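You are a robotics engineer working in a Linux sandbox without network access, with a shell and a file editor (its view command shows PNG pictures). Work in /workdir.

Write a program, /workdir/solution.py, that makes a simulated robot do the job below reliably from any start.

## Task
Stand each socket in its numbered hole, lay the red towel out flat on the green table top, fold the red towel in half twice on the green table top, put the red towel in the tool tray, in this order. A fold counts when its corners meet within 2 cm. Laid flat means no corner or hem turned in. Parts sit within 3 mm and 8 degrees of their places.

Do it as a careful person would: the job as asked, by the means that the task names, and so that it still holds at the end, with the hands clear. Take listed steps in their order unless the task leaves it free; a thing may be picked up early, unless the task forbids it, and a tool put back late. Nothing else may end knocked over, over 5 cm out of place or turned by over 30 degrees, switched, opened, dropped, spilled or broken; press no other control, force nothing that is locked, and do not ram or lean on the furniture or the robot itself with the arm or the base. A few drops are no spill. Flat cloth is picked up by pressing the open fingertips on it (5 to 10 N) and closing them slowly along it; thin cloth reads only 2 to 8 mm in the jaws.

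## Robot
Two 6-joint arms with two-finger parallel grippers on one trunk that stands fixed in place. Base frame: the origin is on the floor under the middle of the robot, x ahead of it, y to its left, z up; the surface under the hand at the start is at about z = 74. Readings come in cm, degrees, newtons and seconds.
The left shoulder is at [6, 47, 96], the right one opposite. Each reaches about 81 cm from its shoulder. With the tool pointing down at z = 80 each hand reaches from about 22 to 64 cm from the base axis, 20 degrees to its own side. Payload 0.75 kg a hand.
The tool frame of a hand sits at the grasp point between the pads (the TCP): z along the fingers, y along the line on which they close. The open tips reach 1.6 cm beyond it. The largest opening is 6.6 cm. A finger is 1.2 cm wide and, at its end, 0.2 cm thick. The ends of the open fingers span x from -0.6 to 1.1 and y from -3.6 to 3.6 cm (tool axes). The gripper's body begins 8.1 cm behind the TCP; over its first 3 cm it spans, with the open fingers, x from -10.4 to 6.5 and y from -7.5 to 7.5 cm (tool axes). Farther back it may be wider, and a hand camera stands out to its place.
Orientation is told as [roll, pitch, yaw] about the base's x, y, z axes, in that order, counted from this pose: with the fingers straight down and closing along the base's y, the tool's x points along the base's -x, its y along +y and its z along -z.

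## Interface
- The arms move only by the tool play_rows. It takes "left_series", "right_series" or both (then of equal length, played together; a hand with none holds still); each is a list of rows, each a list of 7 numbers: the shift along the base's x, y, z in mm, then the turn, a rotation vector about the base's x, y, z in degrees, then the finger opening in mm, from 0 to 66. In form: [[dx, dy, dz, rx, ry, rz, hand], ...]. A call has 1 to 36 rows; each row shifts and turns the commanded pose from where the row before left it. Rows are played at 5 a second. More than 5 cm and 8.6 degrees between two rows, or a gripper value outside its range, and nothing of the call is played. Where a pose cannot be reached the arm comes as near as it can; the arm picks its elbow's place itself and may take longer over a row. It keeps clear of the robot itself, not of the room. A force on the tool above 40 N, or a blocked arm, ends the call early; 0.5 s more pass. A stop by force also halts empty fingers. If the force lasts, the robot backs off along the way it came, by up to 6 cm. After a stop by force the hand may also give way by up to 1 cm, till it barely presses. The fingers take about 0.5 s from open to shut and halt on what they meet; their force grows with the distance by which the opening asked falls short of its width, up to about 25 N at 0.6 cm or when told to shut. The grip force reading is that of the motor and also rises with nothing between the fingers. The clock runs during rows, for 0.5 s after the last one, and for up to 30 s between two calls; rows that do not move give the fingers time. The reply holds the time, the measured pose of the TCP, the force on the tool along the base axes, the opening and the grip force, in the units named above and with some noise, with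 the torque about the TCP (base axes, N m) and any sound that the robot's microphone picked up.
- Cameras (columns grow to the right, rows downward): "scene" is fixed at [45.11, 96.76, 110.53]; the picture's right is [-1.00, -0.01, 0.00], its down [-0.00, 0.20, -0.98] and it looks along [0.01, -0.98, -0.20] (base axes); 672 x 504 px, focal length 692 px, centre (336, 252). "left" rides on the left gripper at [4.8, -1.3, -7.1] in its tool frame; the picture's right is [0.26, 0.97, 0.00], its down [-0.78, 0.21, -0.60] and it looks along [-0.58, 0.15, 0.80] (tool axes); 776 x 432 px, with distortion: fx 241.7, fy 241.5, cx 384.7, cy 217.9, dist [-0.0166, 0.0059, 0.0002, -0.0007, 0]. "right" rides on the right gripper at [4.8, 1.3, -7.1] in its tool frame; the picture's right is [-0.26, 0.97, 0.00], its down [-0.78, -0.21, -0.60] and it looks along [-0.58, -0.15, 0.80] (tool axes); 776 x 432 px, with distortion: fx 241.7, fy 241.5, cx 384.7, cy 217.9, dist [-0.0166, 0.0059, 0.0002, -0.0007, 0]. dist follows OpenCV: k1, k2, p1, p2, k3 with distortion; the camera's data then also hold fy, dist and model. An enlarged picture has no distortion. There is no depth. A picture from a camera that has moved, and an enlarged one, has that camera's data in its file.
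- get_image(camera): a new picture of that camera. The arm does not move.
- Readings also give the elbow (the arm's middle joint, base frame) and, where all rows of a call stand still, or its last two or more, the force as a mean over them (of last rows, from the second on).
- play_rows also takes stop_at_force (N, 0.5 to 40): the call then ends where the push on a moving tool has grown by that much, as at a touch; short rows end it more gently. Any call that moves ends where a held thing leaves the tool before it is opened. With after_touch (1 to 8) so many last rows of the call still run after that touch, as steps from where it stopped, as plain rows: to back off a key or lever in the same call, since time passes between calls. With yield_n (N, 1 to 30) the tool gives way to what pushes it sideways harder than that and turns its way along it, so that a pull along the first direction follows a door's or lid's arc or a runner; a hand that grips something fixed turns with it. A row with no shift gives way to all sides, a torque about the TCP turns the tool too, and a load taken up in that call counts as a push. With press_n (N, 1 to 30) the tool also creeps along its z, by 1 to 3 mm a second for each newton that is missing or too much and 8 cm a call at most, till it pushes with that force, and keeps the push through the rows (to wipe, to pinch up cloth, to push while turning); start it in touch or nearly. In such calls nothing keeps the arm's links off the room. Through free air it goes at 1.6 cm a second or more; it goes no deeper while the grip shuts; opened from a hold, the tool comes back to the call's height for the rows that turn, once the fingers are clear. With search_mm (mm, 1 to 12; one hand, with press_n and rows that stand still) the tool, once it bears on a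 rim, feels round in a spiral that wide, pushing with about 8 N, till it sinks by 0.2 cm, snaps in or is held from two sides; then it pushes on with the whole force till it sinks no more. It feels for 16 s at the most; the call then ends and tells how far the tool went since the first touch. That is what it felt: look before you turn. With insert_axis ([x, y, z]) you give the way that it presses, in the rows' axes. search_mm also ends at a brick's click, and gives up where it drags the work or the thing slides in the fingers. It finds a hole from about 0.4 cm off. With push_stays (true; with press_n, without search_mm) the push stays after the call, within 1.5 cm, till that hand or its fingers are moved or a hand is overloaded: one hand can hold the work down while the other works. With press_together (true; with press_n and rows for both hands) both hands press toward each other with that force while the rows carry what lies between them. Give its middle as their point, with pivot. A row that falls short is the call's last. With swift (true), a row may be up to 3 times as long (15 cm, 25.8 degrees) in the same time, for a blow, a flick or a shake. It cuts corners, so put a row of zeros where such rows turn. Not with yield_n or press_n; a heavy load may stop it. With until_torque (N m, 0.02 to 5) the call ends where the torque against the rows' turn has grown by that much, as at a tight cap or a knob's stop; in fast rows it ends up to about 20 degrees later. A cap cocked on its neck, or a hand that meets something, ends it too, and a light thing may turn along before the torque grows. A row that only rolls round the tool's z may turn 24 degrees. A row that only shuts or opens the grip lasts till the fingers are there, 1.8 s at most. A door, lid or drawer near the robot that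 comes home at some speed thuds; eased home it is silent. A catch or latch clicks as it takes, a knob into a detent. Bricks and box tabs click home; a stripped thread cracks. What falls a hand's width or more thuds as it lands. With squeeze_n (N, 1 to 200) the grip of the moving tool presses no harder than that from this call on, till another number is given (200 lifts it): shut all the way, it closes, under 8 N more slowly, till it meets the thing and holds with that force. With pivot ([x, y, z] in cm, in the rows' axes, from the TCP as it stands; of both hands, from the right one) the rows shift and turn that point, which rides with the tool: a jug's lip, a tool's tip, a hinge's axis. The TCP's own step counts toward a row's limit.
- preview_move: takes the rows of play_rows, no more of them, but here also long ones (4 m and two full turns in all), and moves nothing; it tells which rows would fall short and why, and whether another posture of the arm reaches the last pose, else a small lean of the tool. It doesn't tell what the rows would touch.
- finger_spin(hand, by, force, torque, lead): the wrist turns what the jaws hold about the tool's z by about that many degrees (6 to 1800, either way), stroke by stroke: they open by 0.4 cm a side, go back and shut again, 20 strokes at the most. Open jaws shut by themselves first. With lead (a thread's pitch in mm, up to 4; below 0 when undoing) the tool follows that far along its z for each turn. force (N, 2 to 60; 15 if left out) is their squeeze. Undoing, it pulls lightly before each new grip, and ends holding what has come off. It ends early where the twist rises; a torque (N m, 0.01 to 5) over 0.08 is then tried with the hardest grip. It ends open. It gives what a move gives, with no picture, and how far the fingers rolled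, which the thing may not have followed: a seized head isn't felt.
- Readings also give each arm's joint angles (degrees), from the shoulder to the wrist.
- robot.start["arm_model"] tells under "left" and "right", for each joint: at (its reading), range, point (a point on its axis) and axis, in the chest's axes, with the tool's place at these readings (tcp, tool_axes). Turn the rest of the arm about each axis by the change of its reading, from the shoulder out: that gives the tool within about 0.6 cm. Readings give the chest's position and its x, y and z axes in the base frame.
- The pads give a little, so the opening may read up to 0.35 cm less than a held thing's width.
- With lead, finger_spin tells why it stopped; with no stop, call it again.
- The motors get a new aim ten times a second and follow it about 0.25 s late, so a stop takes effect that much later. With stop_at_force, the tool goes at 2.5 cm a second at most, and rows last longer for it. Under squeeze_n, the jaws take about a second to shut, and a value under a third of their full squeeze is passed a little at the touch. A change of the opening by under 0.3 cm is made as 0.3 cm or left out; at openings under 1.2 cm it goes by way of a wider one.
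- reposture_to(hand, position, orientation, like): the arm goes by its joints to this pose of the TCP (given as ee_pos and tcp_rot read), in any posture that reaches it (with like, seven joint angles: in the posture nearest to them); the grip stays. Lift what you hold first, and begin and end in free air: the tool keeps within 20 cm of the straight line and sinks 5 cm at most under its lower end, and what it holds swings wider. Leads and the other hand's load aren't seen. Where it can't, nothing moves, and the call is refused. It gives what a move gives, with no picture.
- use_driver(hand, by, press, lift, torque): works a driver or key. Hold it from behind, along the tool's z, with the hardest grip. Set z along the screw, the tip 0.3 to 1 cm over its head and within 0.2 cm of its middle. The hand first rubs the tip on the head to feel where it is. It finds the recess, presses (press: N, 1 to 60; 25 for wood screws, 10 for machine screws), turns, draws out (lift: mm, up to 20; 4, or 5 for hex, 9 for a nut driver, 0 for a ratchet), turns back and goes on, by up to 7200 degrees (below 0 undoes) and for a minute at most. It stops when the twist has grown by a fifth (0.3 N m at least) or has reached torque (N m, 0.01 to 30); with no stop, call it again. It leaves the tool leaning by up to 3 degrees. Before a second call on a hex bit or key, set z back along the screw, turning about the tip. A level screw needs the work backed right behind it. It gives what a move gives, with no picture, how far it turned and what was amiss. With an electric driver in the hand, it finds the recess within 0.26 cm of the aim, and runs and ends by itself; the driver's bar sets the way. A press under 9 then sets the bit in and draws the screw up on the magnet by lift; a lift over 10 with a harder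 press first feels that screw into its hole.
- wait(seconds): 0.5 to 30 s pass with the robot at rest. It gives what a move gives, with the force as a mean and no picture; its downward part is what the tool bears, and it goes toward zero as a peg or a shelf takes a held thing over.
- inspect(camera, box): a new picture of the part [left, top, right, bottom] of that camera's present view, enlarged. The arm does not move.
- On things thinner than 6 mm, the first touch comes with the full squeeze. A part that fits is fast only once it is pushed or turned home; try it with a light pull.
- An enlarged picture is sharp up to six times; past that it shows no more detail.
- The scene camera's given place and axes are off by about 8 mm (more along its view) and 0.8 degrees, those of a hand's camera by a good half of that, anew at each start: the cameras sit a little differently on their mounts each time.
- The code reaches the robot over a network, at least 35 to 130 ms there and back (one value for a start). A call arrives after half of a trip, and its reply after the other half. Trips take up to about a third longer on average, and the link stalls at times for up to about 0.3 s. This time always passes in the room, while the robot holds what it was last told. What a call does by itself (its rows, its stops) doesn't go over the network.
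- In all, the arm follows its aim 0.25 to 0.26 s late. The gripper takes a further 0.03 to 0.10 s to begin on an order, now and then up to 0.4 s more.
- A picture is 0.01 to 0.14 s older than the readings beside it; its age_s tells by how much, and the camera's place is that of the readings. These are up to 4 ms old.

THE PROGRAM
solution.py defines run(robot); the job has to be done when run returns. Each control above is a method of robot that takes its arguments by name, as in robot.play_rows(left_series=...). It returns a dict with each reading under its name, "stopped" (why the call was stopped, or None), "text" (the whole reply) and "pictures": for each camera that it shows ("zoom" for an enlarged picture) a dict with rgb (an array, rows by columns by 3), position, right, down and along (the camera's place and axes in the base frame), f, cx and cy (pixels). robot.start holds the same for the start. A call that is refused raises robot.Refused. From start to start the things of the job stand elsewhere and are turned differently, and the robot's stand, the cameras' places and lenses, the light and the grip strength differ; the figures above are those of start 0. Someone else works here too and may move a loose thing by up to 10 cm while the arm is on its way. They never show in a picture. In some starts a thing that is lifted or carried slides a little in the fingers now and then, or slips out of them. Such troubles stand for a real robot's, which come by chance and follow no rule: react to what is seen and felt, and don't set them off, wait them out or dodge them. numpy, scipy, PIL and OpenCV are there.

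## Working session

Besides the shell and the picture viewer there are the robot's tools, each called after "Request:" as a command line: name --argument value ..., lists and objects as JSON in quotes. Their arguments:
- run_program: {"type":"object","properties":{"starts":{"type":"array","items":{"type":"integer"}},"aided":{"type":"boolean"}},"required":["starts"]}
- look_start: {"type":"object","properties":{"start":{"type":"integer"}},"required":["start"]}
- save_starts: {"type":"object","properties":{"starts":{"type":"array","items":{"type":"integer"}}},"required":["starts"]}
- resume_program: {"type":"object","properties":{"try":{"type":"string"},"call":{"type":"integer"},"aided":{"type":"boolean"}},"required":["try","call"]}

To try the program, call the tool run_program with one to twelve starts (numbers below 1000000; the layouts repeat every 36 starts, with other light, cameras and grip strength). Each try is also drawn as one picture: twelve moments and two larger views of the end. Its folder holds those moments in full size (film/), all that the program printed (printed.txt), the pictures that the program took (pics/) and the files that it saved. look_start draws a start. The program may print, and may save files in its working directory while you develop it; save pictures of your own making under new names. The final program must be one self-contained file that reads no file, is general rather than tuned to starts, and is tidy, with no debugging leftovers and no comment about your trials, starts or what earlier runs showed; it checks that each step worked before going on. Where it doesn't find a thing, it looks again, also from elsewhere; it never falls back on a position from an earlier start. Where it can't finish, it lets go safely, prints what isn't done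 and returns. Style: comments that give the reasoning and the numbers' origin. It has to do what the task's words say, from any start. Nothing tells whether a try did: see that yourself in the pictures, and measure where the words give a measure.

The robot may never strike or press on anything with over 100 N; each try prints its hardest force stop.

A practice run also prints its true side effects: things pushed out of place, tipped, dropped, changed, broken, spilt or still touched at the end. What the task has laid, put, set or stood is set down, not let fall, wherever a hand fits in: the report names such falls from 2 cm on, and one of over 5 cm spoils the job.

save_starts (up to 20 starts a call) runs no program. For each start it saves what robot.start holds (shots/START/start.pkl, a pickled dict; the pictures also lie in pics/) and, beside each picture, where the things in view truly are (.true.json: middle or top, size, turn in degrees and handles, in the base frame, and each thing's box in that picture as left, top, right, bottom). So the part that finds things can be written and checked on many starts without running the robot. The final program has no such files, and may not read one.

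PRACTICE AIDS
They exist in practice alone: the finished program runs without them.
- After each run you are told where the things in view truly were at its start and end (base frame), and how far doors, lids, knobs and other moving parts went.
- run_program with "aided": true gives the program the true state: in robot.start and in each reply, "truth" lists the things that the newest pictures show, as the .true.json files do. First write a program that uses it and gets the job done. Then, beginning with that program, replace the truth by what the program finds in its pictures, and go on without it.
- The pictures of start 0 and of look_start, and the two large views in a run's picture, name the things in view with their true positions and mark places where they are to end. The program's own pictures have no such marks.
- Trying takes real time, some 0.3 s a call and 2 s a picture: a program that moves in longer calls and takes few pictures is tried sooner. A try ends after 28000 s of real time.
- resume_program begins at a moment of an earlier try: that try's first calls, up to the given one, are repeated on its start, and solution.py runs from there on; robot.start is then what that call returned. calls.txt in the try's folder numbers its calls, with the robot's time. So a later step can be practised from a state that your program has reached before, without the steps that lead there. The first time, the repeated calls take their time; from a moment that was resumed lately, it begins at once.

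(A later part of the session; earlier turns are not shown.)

```bash
cd /workdir/dev; ls -la; wc -l p1_core.py p2_vision.py p3_sockets.py p4_towel.py hooks.py e15.py; cat build.sh
```

```text
total 723224
drwxr-xr-x 2 agent agent      4096 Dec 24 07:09 .
drwxr-xr-x 8 agent agent      4096 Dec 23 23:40 ..
-rw-r--r-- 1 agent agent      4905 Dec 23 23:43 ba.py
-rw-r--r-- 1 agent agent      3413 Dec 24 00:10 ba2.py
-rw-r--r-- 1 agent agent     95905 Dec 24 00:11 ba_10.pkl
-rw-r--r-- 1 agent agent     95829 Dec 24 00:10 ba_23.pkl
-rwxr-xr-x 1 agent agent       570 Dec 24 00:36 build.sh
-rw-r--r-- 1 agent agent      2076 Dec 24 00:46 devlib.py
-rw-r--r-- 1 agent agent  41975886 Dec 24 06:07 ds.pkl
-rw-r--r-- 1 agent agent       558 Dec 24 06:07 dslib.py
-rw-r--r-- 1 agent agent      1500 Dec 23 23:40 e1.py
-rw-r--r-- 1 agent agent      4804 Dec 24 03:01 e10.py
-rw-r--r-- 1 agent agent      3209 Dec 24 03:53 e11.py
-rw-r--r-- 1 agent agent      3967 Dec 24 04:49 e12.py
-rw-r--r-- 1 agent agent      3915 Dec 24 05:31 e13.py
-rw-r--r-- 1 agent agent       903 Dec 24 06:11 e14.py
-rw-r--r-- 1 agent agent      1397 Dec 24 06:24 e15.py
-rw-r--r-- 1 agent agent      2040 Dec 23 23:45 e2.py
-rw-r--r-- 1 agent agent      1556 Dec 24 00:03 e3.py
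-rw-r--r-- 1 agent agent      5075 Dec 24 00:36 e4.py
-rw-r--r-- 1 agent agent       287 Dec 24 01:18 e5.py
-rw-r--r-- 1 agent agent      1146 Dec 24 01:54 e6.py
-rw-r--r-- 1 agent agent      5666 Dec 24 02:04 e7.py
-rw-r--r-- 1 agent agent      9717 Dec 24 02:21 e8.py
-rw-r--r-- 1 agent agent      2673 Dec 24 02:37 e9.py
-rw-r--r-- 1 agent agent       374 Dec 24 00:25 err_10.pkl
-rw-r--r-- 1 agent agent       374 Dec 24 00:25 err_23.pkl
-rw-r--r-- 1 agent agent      1924 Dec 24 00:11 fit.py
-rw-r--r-- 1 agent agent      2216 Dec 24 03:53 hooks.py
-rw-r--r-- 1 agent agent      2053 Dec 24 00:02 kin.py
-rw-r--r-- 1 agent agent      1698 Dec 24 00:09 lag.py
-rw-r--r-- 1 agent agent      2257 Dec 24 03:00 mkres.py
-rw-r--r-- 1 agent agent      1270 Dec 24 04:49 mock.py
-rw-r--r-- 1 agent agent       914 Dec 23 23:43 mont.py
-rw-r--r-- 1 agent agent     13641 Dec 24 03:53 old_p4_v1.py
-rw-r--r-- 1 agent agent     21972 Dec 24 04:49 old_p4_v2.py
-rw-r--r-- 1 agent agent     23210 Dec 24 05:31 old_p4_v3.py
-rw-r--r-- 1 agent agent     24673 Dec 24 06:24 old_p4_v4.py
-rw-r--r-- 1 agent agent 697554684 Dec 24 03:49 outl.pkl
-rw-r--r-- 1 agent agent     26191 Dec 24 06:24 p1_core.py
-rw-r--r-- 1 agent agent     15507 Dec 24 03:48 p2_vision.py
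-rw-r--r-- 1 agent agent     23051 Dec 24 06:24 p3_sockets.py
-rw-r--r-- 1 agent agent     36242 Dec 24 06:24 p4_towel.py
-rw-r--r-- 1 agent agent    290026 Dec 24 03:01 res.py
-rw-r--r-- 1 agent agent      1442 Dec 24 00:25 t_cal.py
-rw-r--r-- 1 agent agent       529 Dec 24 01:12 t_cal2.py
-rw-r--r-- 1 agent agent      1077 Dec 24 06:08 t_cls.py
-rw-r--r-- 1 agent agent      1239 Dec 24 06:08 t_cls2.py
-rw-r--r-- 1 agent agent      1397 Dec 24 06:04 t_cmp.py
-rw-r--r-- 1 agent agent      1152 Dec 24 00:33 t_col.py
-rw-r--r-- 1 agent agent      1146 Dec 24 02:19 t_cov.py
-rw-r--r-- 1 agent agent       684 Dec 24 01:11 t_creep.py
-rw-r--r-- 1 agent agent       627 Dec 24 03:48 t_data.py
-rw-r--r-- 1 agent agent      1443 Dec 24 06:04 t_ds.py
-rw-r--r-- 1 agent agent       489 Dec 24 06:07 t_ds2.py
-rw-r--r-- 1 agent agent      1200 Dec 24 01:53 t_err.py
-rw-r--r-- 1 agent agent      1447 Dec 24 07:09 t_f1.py
-rw-r--r-- 1 agent agent       935 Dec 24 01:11 t_fk.py
-rw-r--r-- 1 agent agent      1188 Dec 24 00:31 t_geo.py
-rw-r--r-- 1 agent agent       876 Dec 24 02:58 t_grip.py
-rw-r--r-- 1 agent agent       858 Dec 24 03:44 t_grip2.py
-rw-r--r-- 1 agent agent       472 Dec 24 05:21 t_hang.py
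-rw-r--r-- 1 agent agent      2418 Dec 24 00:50 t_ins.py
-rw-r--r-- 1 agent agent       799 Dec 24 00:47 t_lag.py
-rw-r--r-- 1 agent agent      1454 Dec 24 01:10 t_lag2.py
-rw-r--r-- 1 agent agent       997 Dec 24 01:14 t_lag3.py
-rw-r--r-- 1 agent agent      1518 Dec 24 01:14 t_lag4.py
-rw-r--r-- 1 agent agent      1368 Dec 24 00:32 t_lay.py
-rw-r--r-- 1 agent agent      1155 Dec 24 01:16 t_lay2.py
-rw-r--r-- 1 agent agent      2289 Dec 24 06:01 t_lev.py
-rw-r--r-- 1 agent agent       842 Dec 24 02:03 t_mask.py
-rw-r--r-- 1 agent agent       979 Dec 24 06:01 t_miss.py
-rw-r--r-- 1 agent agent       997 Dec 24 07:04 t_o2.py
-rw-r--r-- 1 agent agent      1797 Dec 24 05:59 t_out.py
-rw-r--r-- 1 agent agent      1754 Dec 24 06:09 t_pair.py
-rw-r--r-- 1 agent agent      1967 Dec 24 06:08 t_pair2.py
-rw-r--r-- 1 agent agent       819 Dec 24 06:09 t_pair3.py
-rw-r--r-- 1 agent agent       489 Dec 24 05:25 t_pin.py
-rw-r--r-- 1 agent agent      1487 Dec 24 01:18 t_plan.py
-rw-r--r-- 1 agent agent      1591 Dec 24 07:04 t_seq.py
-rw-r--r-- 1 agent agent       209 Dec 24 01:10 t_show.py
-rw-r--r-- 1 agent agent       470 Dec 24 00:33 t_sock.py
-rw-r--r-- 1 agent agent       706 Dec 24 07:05 t_stage.py
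-rw-r--r-- 1 agent agent      1008 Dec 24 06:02 t_str.py
-rw-r--r-- 1 agent agent       589 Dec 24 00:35 t_v1.py
-rw-r--r-- 1 agent agent      2761 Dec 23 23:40 x0.py
-rw-r--r-- 1 agent agent       343 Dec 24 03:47 x1.py
-rw-r--r-- 1 agent agent      2015 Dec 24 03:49 x2.py
-rw-r--r-- 1 agent agent      1428 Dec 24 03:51 x3.py
-rw-r--r-- 1 agent agent       599 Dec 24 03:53 x4.py
-rw-r--r-- 1 agent agent       931 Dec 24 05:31 x5.py
-rw-r--r-- 1 agent agent      1155 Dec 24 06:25 x6.py
   552 p1_core.py
   304 p2_vision.py
   444 p3_sockets.py
   638 p4_towel.py
    48 hooks.py
    32 e15.py
  2018 total
#!/bin/bash
# usage: build.sh parts...   (concatenates into ../solution.py, dropping lines marked "# dev")
cd /workdir/dev
keep=0; for f in "$@"; do [ "$f" = hooks.py ] && keep=1; done
python3 - $keep "$@" <<'P'
import sys,re
keep=sys.argv[1]=='1'; out=[]
for f in sys.argv[2:]:
    for l in open(f):
        if re.search(r'# dev\s*$',l) and (not keep or l.startswith('from ')): continue
        out.append(l)
s=''.join(out); s=re.sub(r'\n{4,}','\n\n\n',s)
open('/workdir/solution.py','w').write(s); compile(s,'solution.py','exec'); print(len(s.splitlines()),'lines')
P
```

```bash
cd /workdir/dev; cat p1_core.py
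```

```text
"""Sockets into their block; then the towel: laid flat, folded twice and put in the tray.

Lengths are in cm in the base frame and angles in radians, unless a name says otherwise.
"""
import itertools

import cv2
import numpy as np
from scipy import ndimage, optimize
from scipy.spatial.transform import Rotation

TABLE = 74.0                  # height of the table top (robot description)
UP = np.array([0.0, 0.0, 1.0])
DEG = np.pi / 180
FULL_OPEN = 6.6               # largest opening of the jaws
TIP = 1.6                     # the fingertips reach this far beyond the TCP


class Trouble(Exception):
    """A step cannot be done; the message says which."""


# ---------------------------------------------------------------------------- geometry

def turn(vector):
    """Rotation matrix of a rotation vector."""
    return cv2.Rodrigues(np.asarray(vector, float))[0]


def turn_of(matrix):
    """Rotation vector of a rotation matrix."""
    return Rotation.from_matrix(matrix).as_rotvec()


def about_y(angle):
    c, s = np.cos(angle), np.sin(angle)
    return np.array([[c, 0, s], [0, 1, 0], [-s, 0, c]])


def about_z(angle):
    c, s = np.cos(angle), np.sin(angle)
    return np.array([[c, -s, 0], [s, c, 0], [0, 0, 1]])


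def hand_axes(heading, tilt=0.0):
    """Tool axes with level jaws, the fingers leaning from straight down by tilt toward heading."""
    return about_z(heading) @ about_y(np.pi - tilt)


def wrap(angle):
    return (angle + np.pi) % (2 * np.pi) - np.pi


def norm(vector):
    return np.linalg.norm(vector, axis=-1)


def unit(vector):
    return vector / np.maximum(norm(vector), 1e-9)[..., None]


def direction(angle):
    return np.array([np.cos(angle), np.sin(angle)])


def bearing(vector):
    return np.arctan2(vector[1], vector[0])


def left_of(vector):
    return np.array([-vector[1], vector[0]])


def at_height(points, z):
    """Points of the plan view (x, y), given the height z."""
    points = np.asarray(points, float)[..., :2]
    return np.concatenate([points, np.full(points.shape[:-1] + (1,), z)], -1)


def between(a, b, share):
    """The pose that lies this share of the way from pose a to pose b; a pose is (place, axes)."""
    return a[0] + share * (b[0] - a[0]), turn(share * turn_of(b[1] @ a[1].T)) @ a[1]


# ---------------------------------------------------------------------------- arms

# Link lengths and the crank in the upper arm, from the joint points of arm_model.
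UPPER_ARM, FOREARM, HAND, CRANK = 30.585, 30.0, 19.97, 11.23 * DEG
MOVING_JOINTS = [0, 1, 3, 4, 5, 6]      # the third of the seven joints that are read is a dummy
# Half the dead band of each joint: a joint that turns back stands still until its aim has moved
# by twice this. Measured by stepping the tool to and fro and comparing aim and reading.
DEAD_BAND = np.array([0.12, 0.5, 0.45, 0.05, 0.12, 0.05]) * DEG
# To lift the arm, the shoulder needs this much more for each cm that the hand is out.
LIFT_BAND = np.array([0, 0.03, 0, 0, 0, 0]) * DEG
# Corners of the hand in the tool's axes, from the robot description: the bases of the fingers,
# the bracket on its back, the camera, and the wrist.
HAND_CORNERS = np.array([[x, side * y, z] for side in (-1, 1) for x, y, z in (
    (-1.5, 7.0, -8.1), (1.5, 7.0, -8.1), (-1.5, 7.0, -11.1), (1.5, 7.0, -11.1), (-10.4, 2.5, -8.1),
    (-10.4, 2.5, -13.0), (6.5, 3.5, -7.0), (6.5, 3.5, -11.1), (4.0, 4.0, -22.0), (-4.0, 4.0, -22.0))])
# The same parts as balls of 4 cm radius, for keeping the two hands apart.
HAND_BALLS = np.array([[0, 0, -1], [0, 3.5, -9.5], [0, -3.5, -9.5], [-7, 0, -10.5], [3, 0, -9], [0, 0, -15], [0, 0, -20]])


class Arm:
    """Kinematics of one arm. Its joint readings are off by constant angles, and its camera sits
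    a little off its given place; calibrate() finds both, and all poses here are true ones."""

    def __init__(self, name, start):
        model = start["arm_model"][name]
        self.name = name
        self.side = 1 if name == "left" else -1
        self.shoulder = np.array(model["point"][1]) + start["chest position"]
        self.range = np.array(model["range"])[MOVING_JOINTS] * DEG
        # The left arm counts its three rolling joints the other way round.
        self.signs = np.array([-self.side, 1, 1, -self.side, 1, -self.side])
        self.read = np.array(model["at"])[MOVING_JOINTS] * DEG * self.signs
        place, axes = self.forward(self.read)
        picture = start["pictures"][name]
        self.given_mount = (axes.T @ (picture["position"] - place), axes.T @ picture_axes(picture))
        self.balance = colour_balance(picture["rgb"])
        self.errors = np.zeros(12)      # joint offsets, then shift and turn of the camera
        self.lead = np.zeros(6)         # how far each joint's aim is ahead of the joint
        self.asked = FULL_OPEN
        self.opening = start[name + "_opening"]
        self.squeeze = 0.0
        self.force = np.zeros(3)  # dev

    def forward(self, q):
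        upper, fore = q[1] + CRANK, q[1] + q[2]
        out = UPPER_ARM * np.sin(upper) + FOREARM * np.sin(fore)
        up = UPPER_ARM * np.cos(upper) + FOREARM * np.cos(fore)
        axes = about_z(q[0]) @ about_y(fore) @ about_z(q[3]) @ about_y(q[4]) @ about_z(q[5])
        wrist = self.shoulder + [out * np.cos(q[0]), out * np.sin(q[0]), up]
        return wrist + HAND * axes[:, 2], axes

    def inverse(self, pose, near=None):
        """Joint angles with the elbow up; a pose out of reach gives a straight elbow."""
        place, axes = pose
        wrist = place - HAND * axes[:, 2] - self.shoulder
        span = norm(wrist)
        bend = np.arccos(np.clip((span ** 2 - UPPER_ARM ** 2 - FOREARM ** 2)
                                 / (2 * UPPER_ARM * FOREARM), -1, 1))
        upper = (np.arctan2(np.hypot(wrist[0], wrist[1]), wrist[2])
                 - np.arctan2(FOREARM * np.sin(bend), UPPER_ARM + FOREARM * np.cos(bend)))
        waist = bearing(wrist)
        m = (about_z(waist) @ about_y(upper + bend)).T @ axes
        q = np.array([waist, upper - CRANK, bend + CRANK, np.arctan2(m[1, 2], m[0, 2]),
                      np.arccos(np.clip(m[2, 2], -1, 1)), np.arctan2(m[2, 1], -m[2, 0])])
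        if near is None:
            return q
        # The wrist has a second, flipped posture; an arm under way stays in the nearer one.
        flipped = q * [1, 1, 1, 1, -1, 1] + [0, 0, 0, np.pi, 0, np.pi]
        return near + min(wrap(q - near), wrap(flipped - near), key=norm)

    def margin(self, pose):
        """The angle by which the joints stay inside their useful ranges at this pose. The elbow
        keeps 14 degrees off straight and the wrist 15, as small steps need large turns there."""
        q = self.inverse(pose) - self.errors[:6]
        low, high = self.range.T.copy()
        low[2], low[4] = CRANK + 14 * DEG, 15 * DEG
        low[3], high[3] = -100 * DEG, 100 * DEG
        return min((q - low).min(), (high - q).min()) - 2 * DEG

    def pose(self):
        return self.forward(self.read + self.errors[:6])

    def tip(self):
        place, axes = self.pose()
        return place + TIP * axes[:, 2]

    def camera(self, read, errors=None):
        errors = self.errors if errors is None else errors
        place, axes = self.forward(read + errors[:6])
        shift, mount = self.given_mount
        return place + axes @ (shift + errors[6:9]), axes @ turn(errors[9:]) @ mount

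    def radial(self, point):
        """The heading from the shoulder to a point."""
        return bearing(np.asarray(point)[:2] - self.shoulder[:2])

    def within_band(self, lead, joints):
        out = norm(self.forward(joints)[0][:2] - self.shoulder[:2])
        return np.clip(lead, -DEAD_BAND - LIFT_BAND * out, DEAD_BAND)

    def take(self, reply, aim=None):
        """Note a reply's readings. aim: the last row's joint angles and their lead."""
        name = self.name
        axes = Rotation.from_euler("xyz", reply[name + "_tcp_rot"], degrees=True).as_matrix()
        coarse = np.array(reply[name + "_joint angles"])[MOVING_JOINTS] * DEG * self.signs
        fine = self.inverse((np.array(reply[name + "_ee_pos"]), axes @ hand_axes(0)), coarse)
        # The pose is read more finely than the joints, but fixes them badly near a singularity.
        read = fine if np.abs(fine - coarse).max() < 0.4 * DEG else coarse
        joints, lead = aim or (self.read, self.lead)
        # A joint that has followed its aim is at the edge of its band, wherever it came to rest.
        followed = (read - self.read) * np.sign(lead) > 0.15 * DEG
        lead = np.where(followed & (np.abs(lead) >= DEAD_BAND), lead, joints + lead - read)
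        if "commanded pose is now the measured one" in (reply.get("stopped") or ""):
            lead = np.zeros(6)
        self.lead, self.read = self.within_band(lead, read), read
        self.opening, self.squeeze = reply[name + "_opening"], reply[name + "_gripper_force"]
        self.force = np.array(reply[name + "_wrist_force"])  # dev

    def rows(self, poses):
        """Rows that lead through these poses, each joint's aim led across its dead band."""
        path = [self.read]
        for pose in poses:
            path.append(self.inverse(pose, path[-1] + self.errors[:6]) - self.errors[:6])
        # A joint is worth leading across its band only where it has a tenth of a degree to go.
        moving = np.ptp(path, axis=0) > 0.1 * DEG
        lead, rows = self.lead, []
        before = self.forward(self.read + lead)
        for joints, goal in zip(path, path[1:]):
            lead = self.within_band(lead + 20 * moving * (goal - joints), goal)
            after = self.forward(goal + lead)
            rows.append((np.r_[10 * (after[0] - before[0]), turn_of(after[1] @ before[1].T) / DEG], (goal, lead)))
            before = after
        return rows

    def steered(self, point, target, axes):
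        """The pose near axes that takes a point of the hand (in the tool's axes) to target with
        the elbow still. In a short way down the elbow hardly turns, so its dead band would show in
        full as a side step; the wrist, with half the band and half the lever, stands in for it."""
        joints = self.read + self.errors[:6]

        def pose(steps):
            return self.forward(joints + np.insert(steps, 2, 0))

        def misfit(steps):
            place, turned = pose(steps)
            return np.r_[(place + turned @ point - target) / 0.01, turn_of(turned @ axes.T) / DEG]

        return pose(optimize.least_squares(misfit, np.zeros(5)).x)

    def dipped(self, pose, depth):
        """The pose that lies depth lower by a turn of the shoulder alone."""
        return self.forward(self.inverse(pose) + [0, depth / norm(pose[0][:2] - self.shoulder[:2]), 0, 0, 0, 0])

    def by_joints(self, goal):
        """Waypoints to a pose on which every joint turns evenly, so that the wrist is never straight."""
        start = self.pose()
        poses = map(self.forward, np.linspace(self.inverse(start), self.inverse(goal), 5)[1:])
        return [(at_height(place, max(place[2], min(start[0][2], goal[0][2]))), axes) for place, axes in poses]


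class Rig:
    """The robot: moves, grips and pictures, all in true poses."""

    def __init__(self, robot):
        self.robot = robot
        self.left, self.right = Arm("left", robot.start), Arm("right", robot.start)
        self.arms = (self.left, self.right)
        self.wall = -np.inf             # y of the wall at the table's right end, once it is seen
        self.front = None               # x of the table's near edge, likewise

    def wall_gap(self, pose):
        return (pose[0] + HAND_CORNERS @ pose[1].T)[:, 1].min() - self.wall

    def fits(self, arm, *poses):
        """How freely an arm takes these poses: its least margin, where a cm beyond the first to
        the wall counts like 5 degrees in a joint. Below zero it cannot take them."""
        return min(min(arm.margin(pose), (self.wall_gap(pose) - 1) * 5 * DEG) for pose in poses)

    @staticmethod
    def hand_gap(left, right):
        a, b = (place + HAND_BALLS @ axes.T for place, axes in (left, right))
        return norm(a[:, None] - b).min() - 8

    def way(self, start, goal, height):
        """Waypoints that rise to height, cross over, keeping off the wall, and come down."""
        ends = [(at_height(place, max(place[2], height)), axes) for place, axes in (start, goal)]
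        across = [between(*ends, share) for share in np.linspace(0, 1, 7)]
        across[1:-1] = [(place + [0, max(0, 1.5 - self.wall_gap((place, axes))), 0], axes) for place, axes in across[1:-1]]
        return across + [goal]

    def travel(self, arm, goal, height=84.0, **options):
        return self.go(arm, *self.way(arm.pose(), goal, height), **options)

    def play(self, rows, openings, **options):
        """Play rows ({arm: [(step, aim), ...]}) with an opening for each; True if none stopped."""
        count = len(next(iter(rows.values())))
        for first in range(0, count, 36):
            part = slice(first, first + 36)
            series = {arm.name + "_series": [[*map(float, step), 10 * float(opening)] for
                                             (step, _), opening in zip(rows[arm][part], openings[arm][part])]
                      for arm in rows}
            reply = self.robot.play_rows(**series, **options)
            for arm in self.arms:
                arm.take(reply, rows[arm][part][-1][1] if arm in rows else None)
            for arm in rows:
                arm.asked = openings[arm][part][-1]
            if reply["stopped"] or any("out of reach" in key for key in reply):
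                return False
        return True

    def move(self, paths, speed=16.0, openings=None, rest=0, **options):
        """Move arms together along their waypoints ({arm: [pose, ...]}, equally many), at up to
        speed (cm/s), easing in and out; then stand for rest rows."""
        paths = {arm: [arm.pose()] + list(path) for arm, path in paths.items()}
        # Legs are timed by the slower hand; 30 degrees a second stays inside a row's limit.
        legs = np.max([[max(norm(b[0] - a[0]) / speed, norm(turn_of(b[1] @ a[1].T)) / (30 * DEG))
                        for a, b in zip(path, path[1:])] for path in paths.values()], axis=0)
        marks = np.r_[0, np.cumsum(legs + 1e-6)]
        count = int(np.ceil(marks[-1] * 5))
        pace = np.ones(1) if count <= 1 else np.r_[0.5, np.ones(count - 1), 0.35]
        where = np.interp(np.cumsum(pace) / pace.sum() * marks[-1], marks, np.arange(len(marks)))
        where = np.r_[where, np.full(rest, where[-1])]
        legs = np.minimum(where.astype(int), len(marks) - 2)
        rows = {arm: arm.rows([between(path[i], path[i + 1], w - i) for i, w in zip(legs, where)])
                for arm, path in paths.items()}
        rows = within_row_limits(rows)
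        count = len(next(iter(rows.values())))
        openings = {arm: [(openings or {}).get(arm, arm.asked)] * count for arm in paths}
        return self.play(rows, openings, **options)

    def go(self, arm, *path, opening=None, **options):
        return self.move({arm: path}, openings=None if opening is None else {arm: opening}, **options)

    def settle(self, goals, within=0.15, tries=3):
        """Correct what friction left of the last move, until each TCP is at its goal."""
        for _ in range(tries):
            off = {arm: [goal] for arm, goal in goals.items() if norm(arm.pose()[0] - goal[0]) > within}
            if not off:
                return True
            self.move(off, speed=5)
        return all(norm(arm.pose()[0] - goal[0]) <= 2 * within for arm, goal in goals.items())

    def jaws(self, openings, **options):
        """Stand still and take the jaws through these openings ({arm: [cm, ...]})."""
        rows = {arm: [(np.zeros(6), None)] * len(steps) for arm, steps in openings.items()}
        return self.play(rows, openings, **options)

    def unwind(self, arm, pose):
        """If an arm's wrist has flipped over, go to a pose in the usual posture."""
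        if abs(arm.read[3]) > 120 * DEG or arm.read[4] < 0:
            joints = arm.inverse(pose) - arm.errors[:6]
            place, axes = arm.forward(joints)
            reply = self.robot.reposture_to(
                hand=arm.name, position=place.tolist(), like=np.insert(joints * arm.signs / DEG, 2, 0).tolist(),
                orientation=Rotation.from_matrix(axes @ hand_axes(0).T).as_euler("xyz", degrees=True).tolist())
            for each in self.arms:
                each.take(reply)

    def look(self, arm):
        return View(self.robot.get_image(camera=arm.name)["pictures"][arm.name], arm)


def within_row_limits(rows):
    """Split the rows that would pass the limit of 5 cm and 8.6 degrees."""
    split = {arm: [] for arm in rows}
    for group in zip(*rows.values()):
        parts = 1 + int(max(max(norm(step[:3]) / 49, norm(step[3:]) / 8.5) for step, _ in group))
        for arm, (step, aim) in zip(rows, group):
            split[arm] += [(step / parts, aim)] * parts
    return split


# ---------------------------------------------------------------------------- pictures

def picture_axes(picture):
    u, _, vt = np.linalg.svd(np.array([picture["right"], picture["down"], picture["along"]]).T)
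    return u @ vt


def hsv(rgb):
    """Hue in degrees (-180 to 180, red at 0), saturation and brightness (0 to 1)."""
    smooth = cv2.GaussianBlur(rgb.astype(np.float32) / 255, (0, 0), 0.7)
    hue, saturation, value = cv2.split(cv2.cvtColor(smooth, cv2.COLOR_RGB2HSV))
    return np.where(hue > 180, hue - 360, hue), saturation, value


def colour_balance(rgb):
    """Gains that undo a camera's colour cast, by giving the table top one fixed green."""
    hue, saturation, value = hsv(rgb)
    table = (hue > 75) & (saturation > 0.2) & (value > 0.15)
    if table.mean() < 0.01:
        return np.ones(3)
    return np.array([0.70, 1.0, 0.76]) / np.median(rgb[table] / np.maximum(rgb[table][:, 1:2], 1), axis=0)


class Plan:
    """A grid over the table, onto which pictures are redrawn as if seen from straight above.
    Rows run along x and columns along y."""

    def __init__(self, low, high, cell):
        self.low, self.cell = np.array(low, float), cell
        self.points = np.stack(np.meshgrid(np.arange(low[0], high[0], cell),
                                           np.arange(low[1], high[1], cell), indexing="ij"), -1)

    @classmethod
    def around(cls, centre, radius, cell):
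        return cls(np.asarray(centre)[:2] - radius, np.asarray(centre)[:2] + radius, cell)

    def place(self, row_column):
        return self.low + self.cell * np.asarray(row_column, float)

    def sample(self, image, points):
        index = (np.asarray(points)[..., :2] - self.low) / self.cell
        return ndimage.map_coordinates(image.astype(np.float32), np.moveaxis(index, -1, 0), order=1)


class View:
    """A hand camera's picture. It keeps the joint readings, so its pose follows the calibration."""

    def __init__(self, picture, arm):
        self.arm, self.rgb, self.opening = arm, picture["rgb"], arm.opening
        self.focal = np.array([picture["f"], picture.get("fy", picture["f"])])
        self.centre = np.array([picture["cx"], picture["cy"]])
        self.dist = np.array(picture.get("dist", np.zeros(5)), float)
        self.read = arm.read

    def pose(self):
        return self.arm.camera(self.read)

    def pixels(self, points):
        """Where points appear; those behind the camera are put far outside the picture."""
        place, axes = self.pose()
        local = (points - place) @ axes
        depth = np.maximum(local[..., 2], 1e-3)
        x, y = local[..., 0] / depth, local[..., 1] / depth
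        r2 = np.minimum(x * x + y * y, 6)
        k1, k2, p1, p2, k3 = self.dist
        gain = 1 + r2 * (k1 + r2 * (k2 + r2 * k3))
        bent = np.stack([x * gain + 2 * p1 * x * y + p2 * (r2 + 2 * x * x),
                         y * gain + 2 * p2 * x * y + p1 * (r2 + 2 * y * y)], -1)
        return np.where(local[..., 2:] > 0.5, bent * self.focal + self.centre, -1e4)

    def sights(self, pixels):
        """Lines of sight through pixels, in the camera's axes, with depth 1."""
        matrix = np.array([[self.focal[0], 0, self.centre[0]], [0, self.focal[1], self.centre[1]], [0, 0, 1]])
        flat = cv2.undistortPoints(np.array(pixels, float).reshape(-1, 1, 2), matrix, self.dist)
        return at_height(flat.reshape(-1, 2), 1.0)

    def from_above(self, plan, z, image=None):
        """The picture (or an image of its size) redrawn on the level z."""
        pixels = self.pixels(at_height(plan.points, z)).astype(np.float32)
        return cv2.remap(self.rgb if image is None else image, pixels, None, cv2.INTER_LINEAR)

    def sees(self, plan, z, slant):
        """Which points of a plan lie no farther out than slant times the camera's height over z."""
        camera = self.pose()[0]
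        return norm(plan.points - camera[:2]) < slant * (camera[2] - z)

    def colours(self):
        return hsv(self.rgb * self.arm.balance)

    def green(self):
        hue, saturation, value = self.colours()
        return ((hue > 75) | (hue < -175)) & (saturation > 0.16) & (value > 0.07)

    def red(self):
        hue, saturation, value = self.colours()
        return (hue > -25) & (hue < 17) & (saturation > 0.35) & (value > 0.06)


def disc(radius):
    size = 2 * int(round(radius)) + 1
    return cv2.getStructuringElement(cv2.MORPH_ELLIPSE, (size, size))


# ---------------------------------------------------------------------------- calibration

def table_marks(view):
    """Stains of the table top in a view: their places, lines of sight and SIFT descriptors."""
    camera = view.pose()[0]
    # Beyond 2.4 times the camera's height (25 degrees above the table) the stains smear.
    reach = min(2.4 * (camera[2] - TABLE), 50)
    plan = Plan.around(camera, reach, 0.15)
    green = view.from_above(plan, TABLE, view.green().astype(np.uint8))
    green = cv2.morphologyEx(green, cv2.MORPH_CLOSE, disc(3)) & (norm(plan.points - camera[:2]) < reach)
    green = cv2.erode(green, disc(4))
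    weight = green.astype(np.float32)
    light = np.log(view.from_above(plan, TABLE)[..., 1].astype(np.float32) + 5)
    # Taking out the local mean takes out shadows and the exposure.
    light -= cv2.blur(light * weight, (35, 35)) / (cv2.blur(weight, (35, 35)) + 1e-3)
    image = np.clip(128 + 400 * light * weight, 0, 255).astype(np.uint8)
    keys, descriptors = cv2.SIFT_create(1200, contrastThreshold=0.02).detectAndCompute(image, green)
    if len(keys) < 12:
        return None
    places = plan.place([key.pt[::-1] for key in keys])
    return places, view.sights(view.pixels(at_height(places, TABLE))), descriptors


def shared_marks(a, b):
    """Lines of sight of up to 60 stains that two views both show."""
    pairs = np.array([(m.queryIdx, m.trainIdx) for m, n in cv2.BFMatcher().knnMatch(a[2], b[2], k=2)
                      if m.distance < 0.8 * n.distance]).reshape(-1, 2)
    # 6 degrees of error in both views part a stain's two places by less than 14 cm.
    pairs = pairs[norm(a[0][pairs[:, 0]] - b[0][pairs[:, 1]]) < 14]
    if len(pairs) < 12:
        return None
    _, good = cv2.findHomography(a[0][pairs[:, 0]], b[0][pairs[:, 1]], cv2.RANSAC, 0.25)
    if good is None or good.sum() < 12:
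        return None
    pairs = pairs[good.ravel() > 0]
    pairs = pairs[np.linspace(0, len(pairs) - 1, min(60, len(pairs))).astype(int)]
    return a[1][pairs[:, 0]], b[1][pairs[:, 1]]


class Calibration:
    """Finds both arms' errors: with the right ones, every stain of the table top lies at one and
    the same place in all pictures that show it."""

    # Expected sizes of the errors, from the robot description: joints, camera shift, camera turn.
    SPREAD = np.tile([3 * DEG] * 6 + [0.6] * 3 + [0.5 * DEG] * 3, 2)

    def __init__(self, rig):
        self.arms, self.views, self.marks, self.links = rig.arms, [], [], []
        self.doubt = np.diag(self.SPREAD ** 2)

    def add(self, view):
        marks = table_marks(view)
        if marks is None:
            return
        for other, known in enumerate(self.marks):
            shared = shared_marks(marks, known)
            if shared is not None:
                self.links.append((len(self.views), other, *shared))
        self.views.append(view)
        self.marks.append(marks)

    def misfit(self, errors):
        """In pixels, how far each stain seen in one view falls from where the other view has it."""
        own = dict(zip(self.arms, errors.reshape(2, 12)))
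        poses = [view.arm.camera(view.read, own[view.arm]) for view in self.views]
        misses = []
        for i, j, a, b in self.links:
            for (p, axes), (q, other_axes), here, there in ((poses[i], poses[j], a, b), (poses[j], poses[i], b, a)):
                rays = here @ axes.T
                local = (p + rays * (TABLE - p[2]) / rays[:, 2:] - q) @ other_axes
                misses.append(local[:, :2] / local[:, 2:] - there[:, :2])
        return np.concatenate(misses) * self.views[0].focal[0]

    def solve(self):
        """Gauss-Newton steps that trust large misses less and less; gives the median miss."""
        if not self.links:
            return np.inf
        errors = np.concatenate([arm.errors for arm in self.arms])
        for _ in range(10):
            miss = self.misfit(errors)
            scale = max(1.0, 2 * np.median(norm(miss)))
            weight = np.repeat(1 / (1 + (norm(miss) / scale) ** 2), 2)
            slopes = np.array([(self.misfit(errors + step) - miss).ravel() / 1e-3
                               for step in np.diag(1e-3 * self.SPREAD)])
            normal = (slopes * weight) @ slopes.T + np.eye(24)
            step = np.linalg.solve(normal, slopes @ (weight * miss.ravel()) + errors / self.SPREAD)
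            errors = errors - step * self.SPREAD
            if np.abs(step).max() < 0.01:
                break
        for arm, own in zip(self.arms, errors.reshape(2, 12)):
            arm.errors = own
        self.doubt = np.linalg.inv(normal) * np.outer(self.SPREAD, self.SPREAD)
        return np.median(norm(self.misfit(errors)))
```

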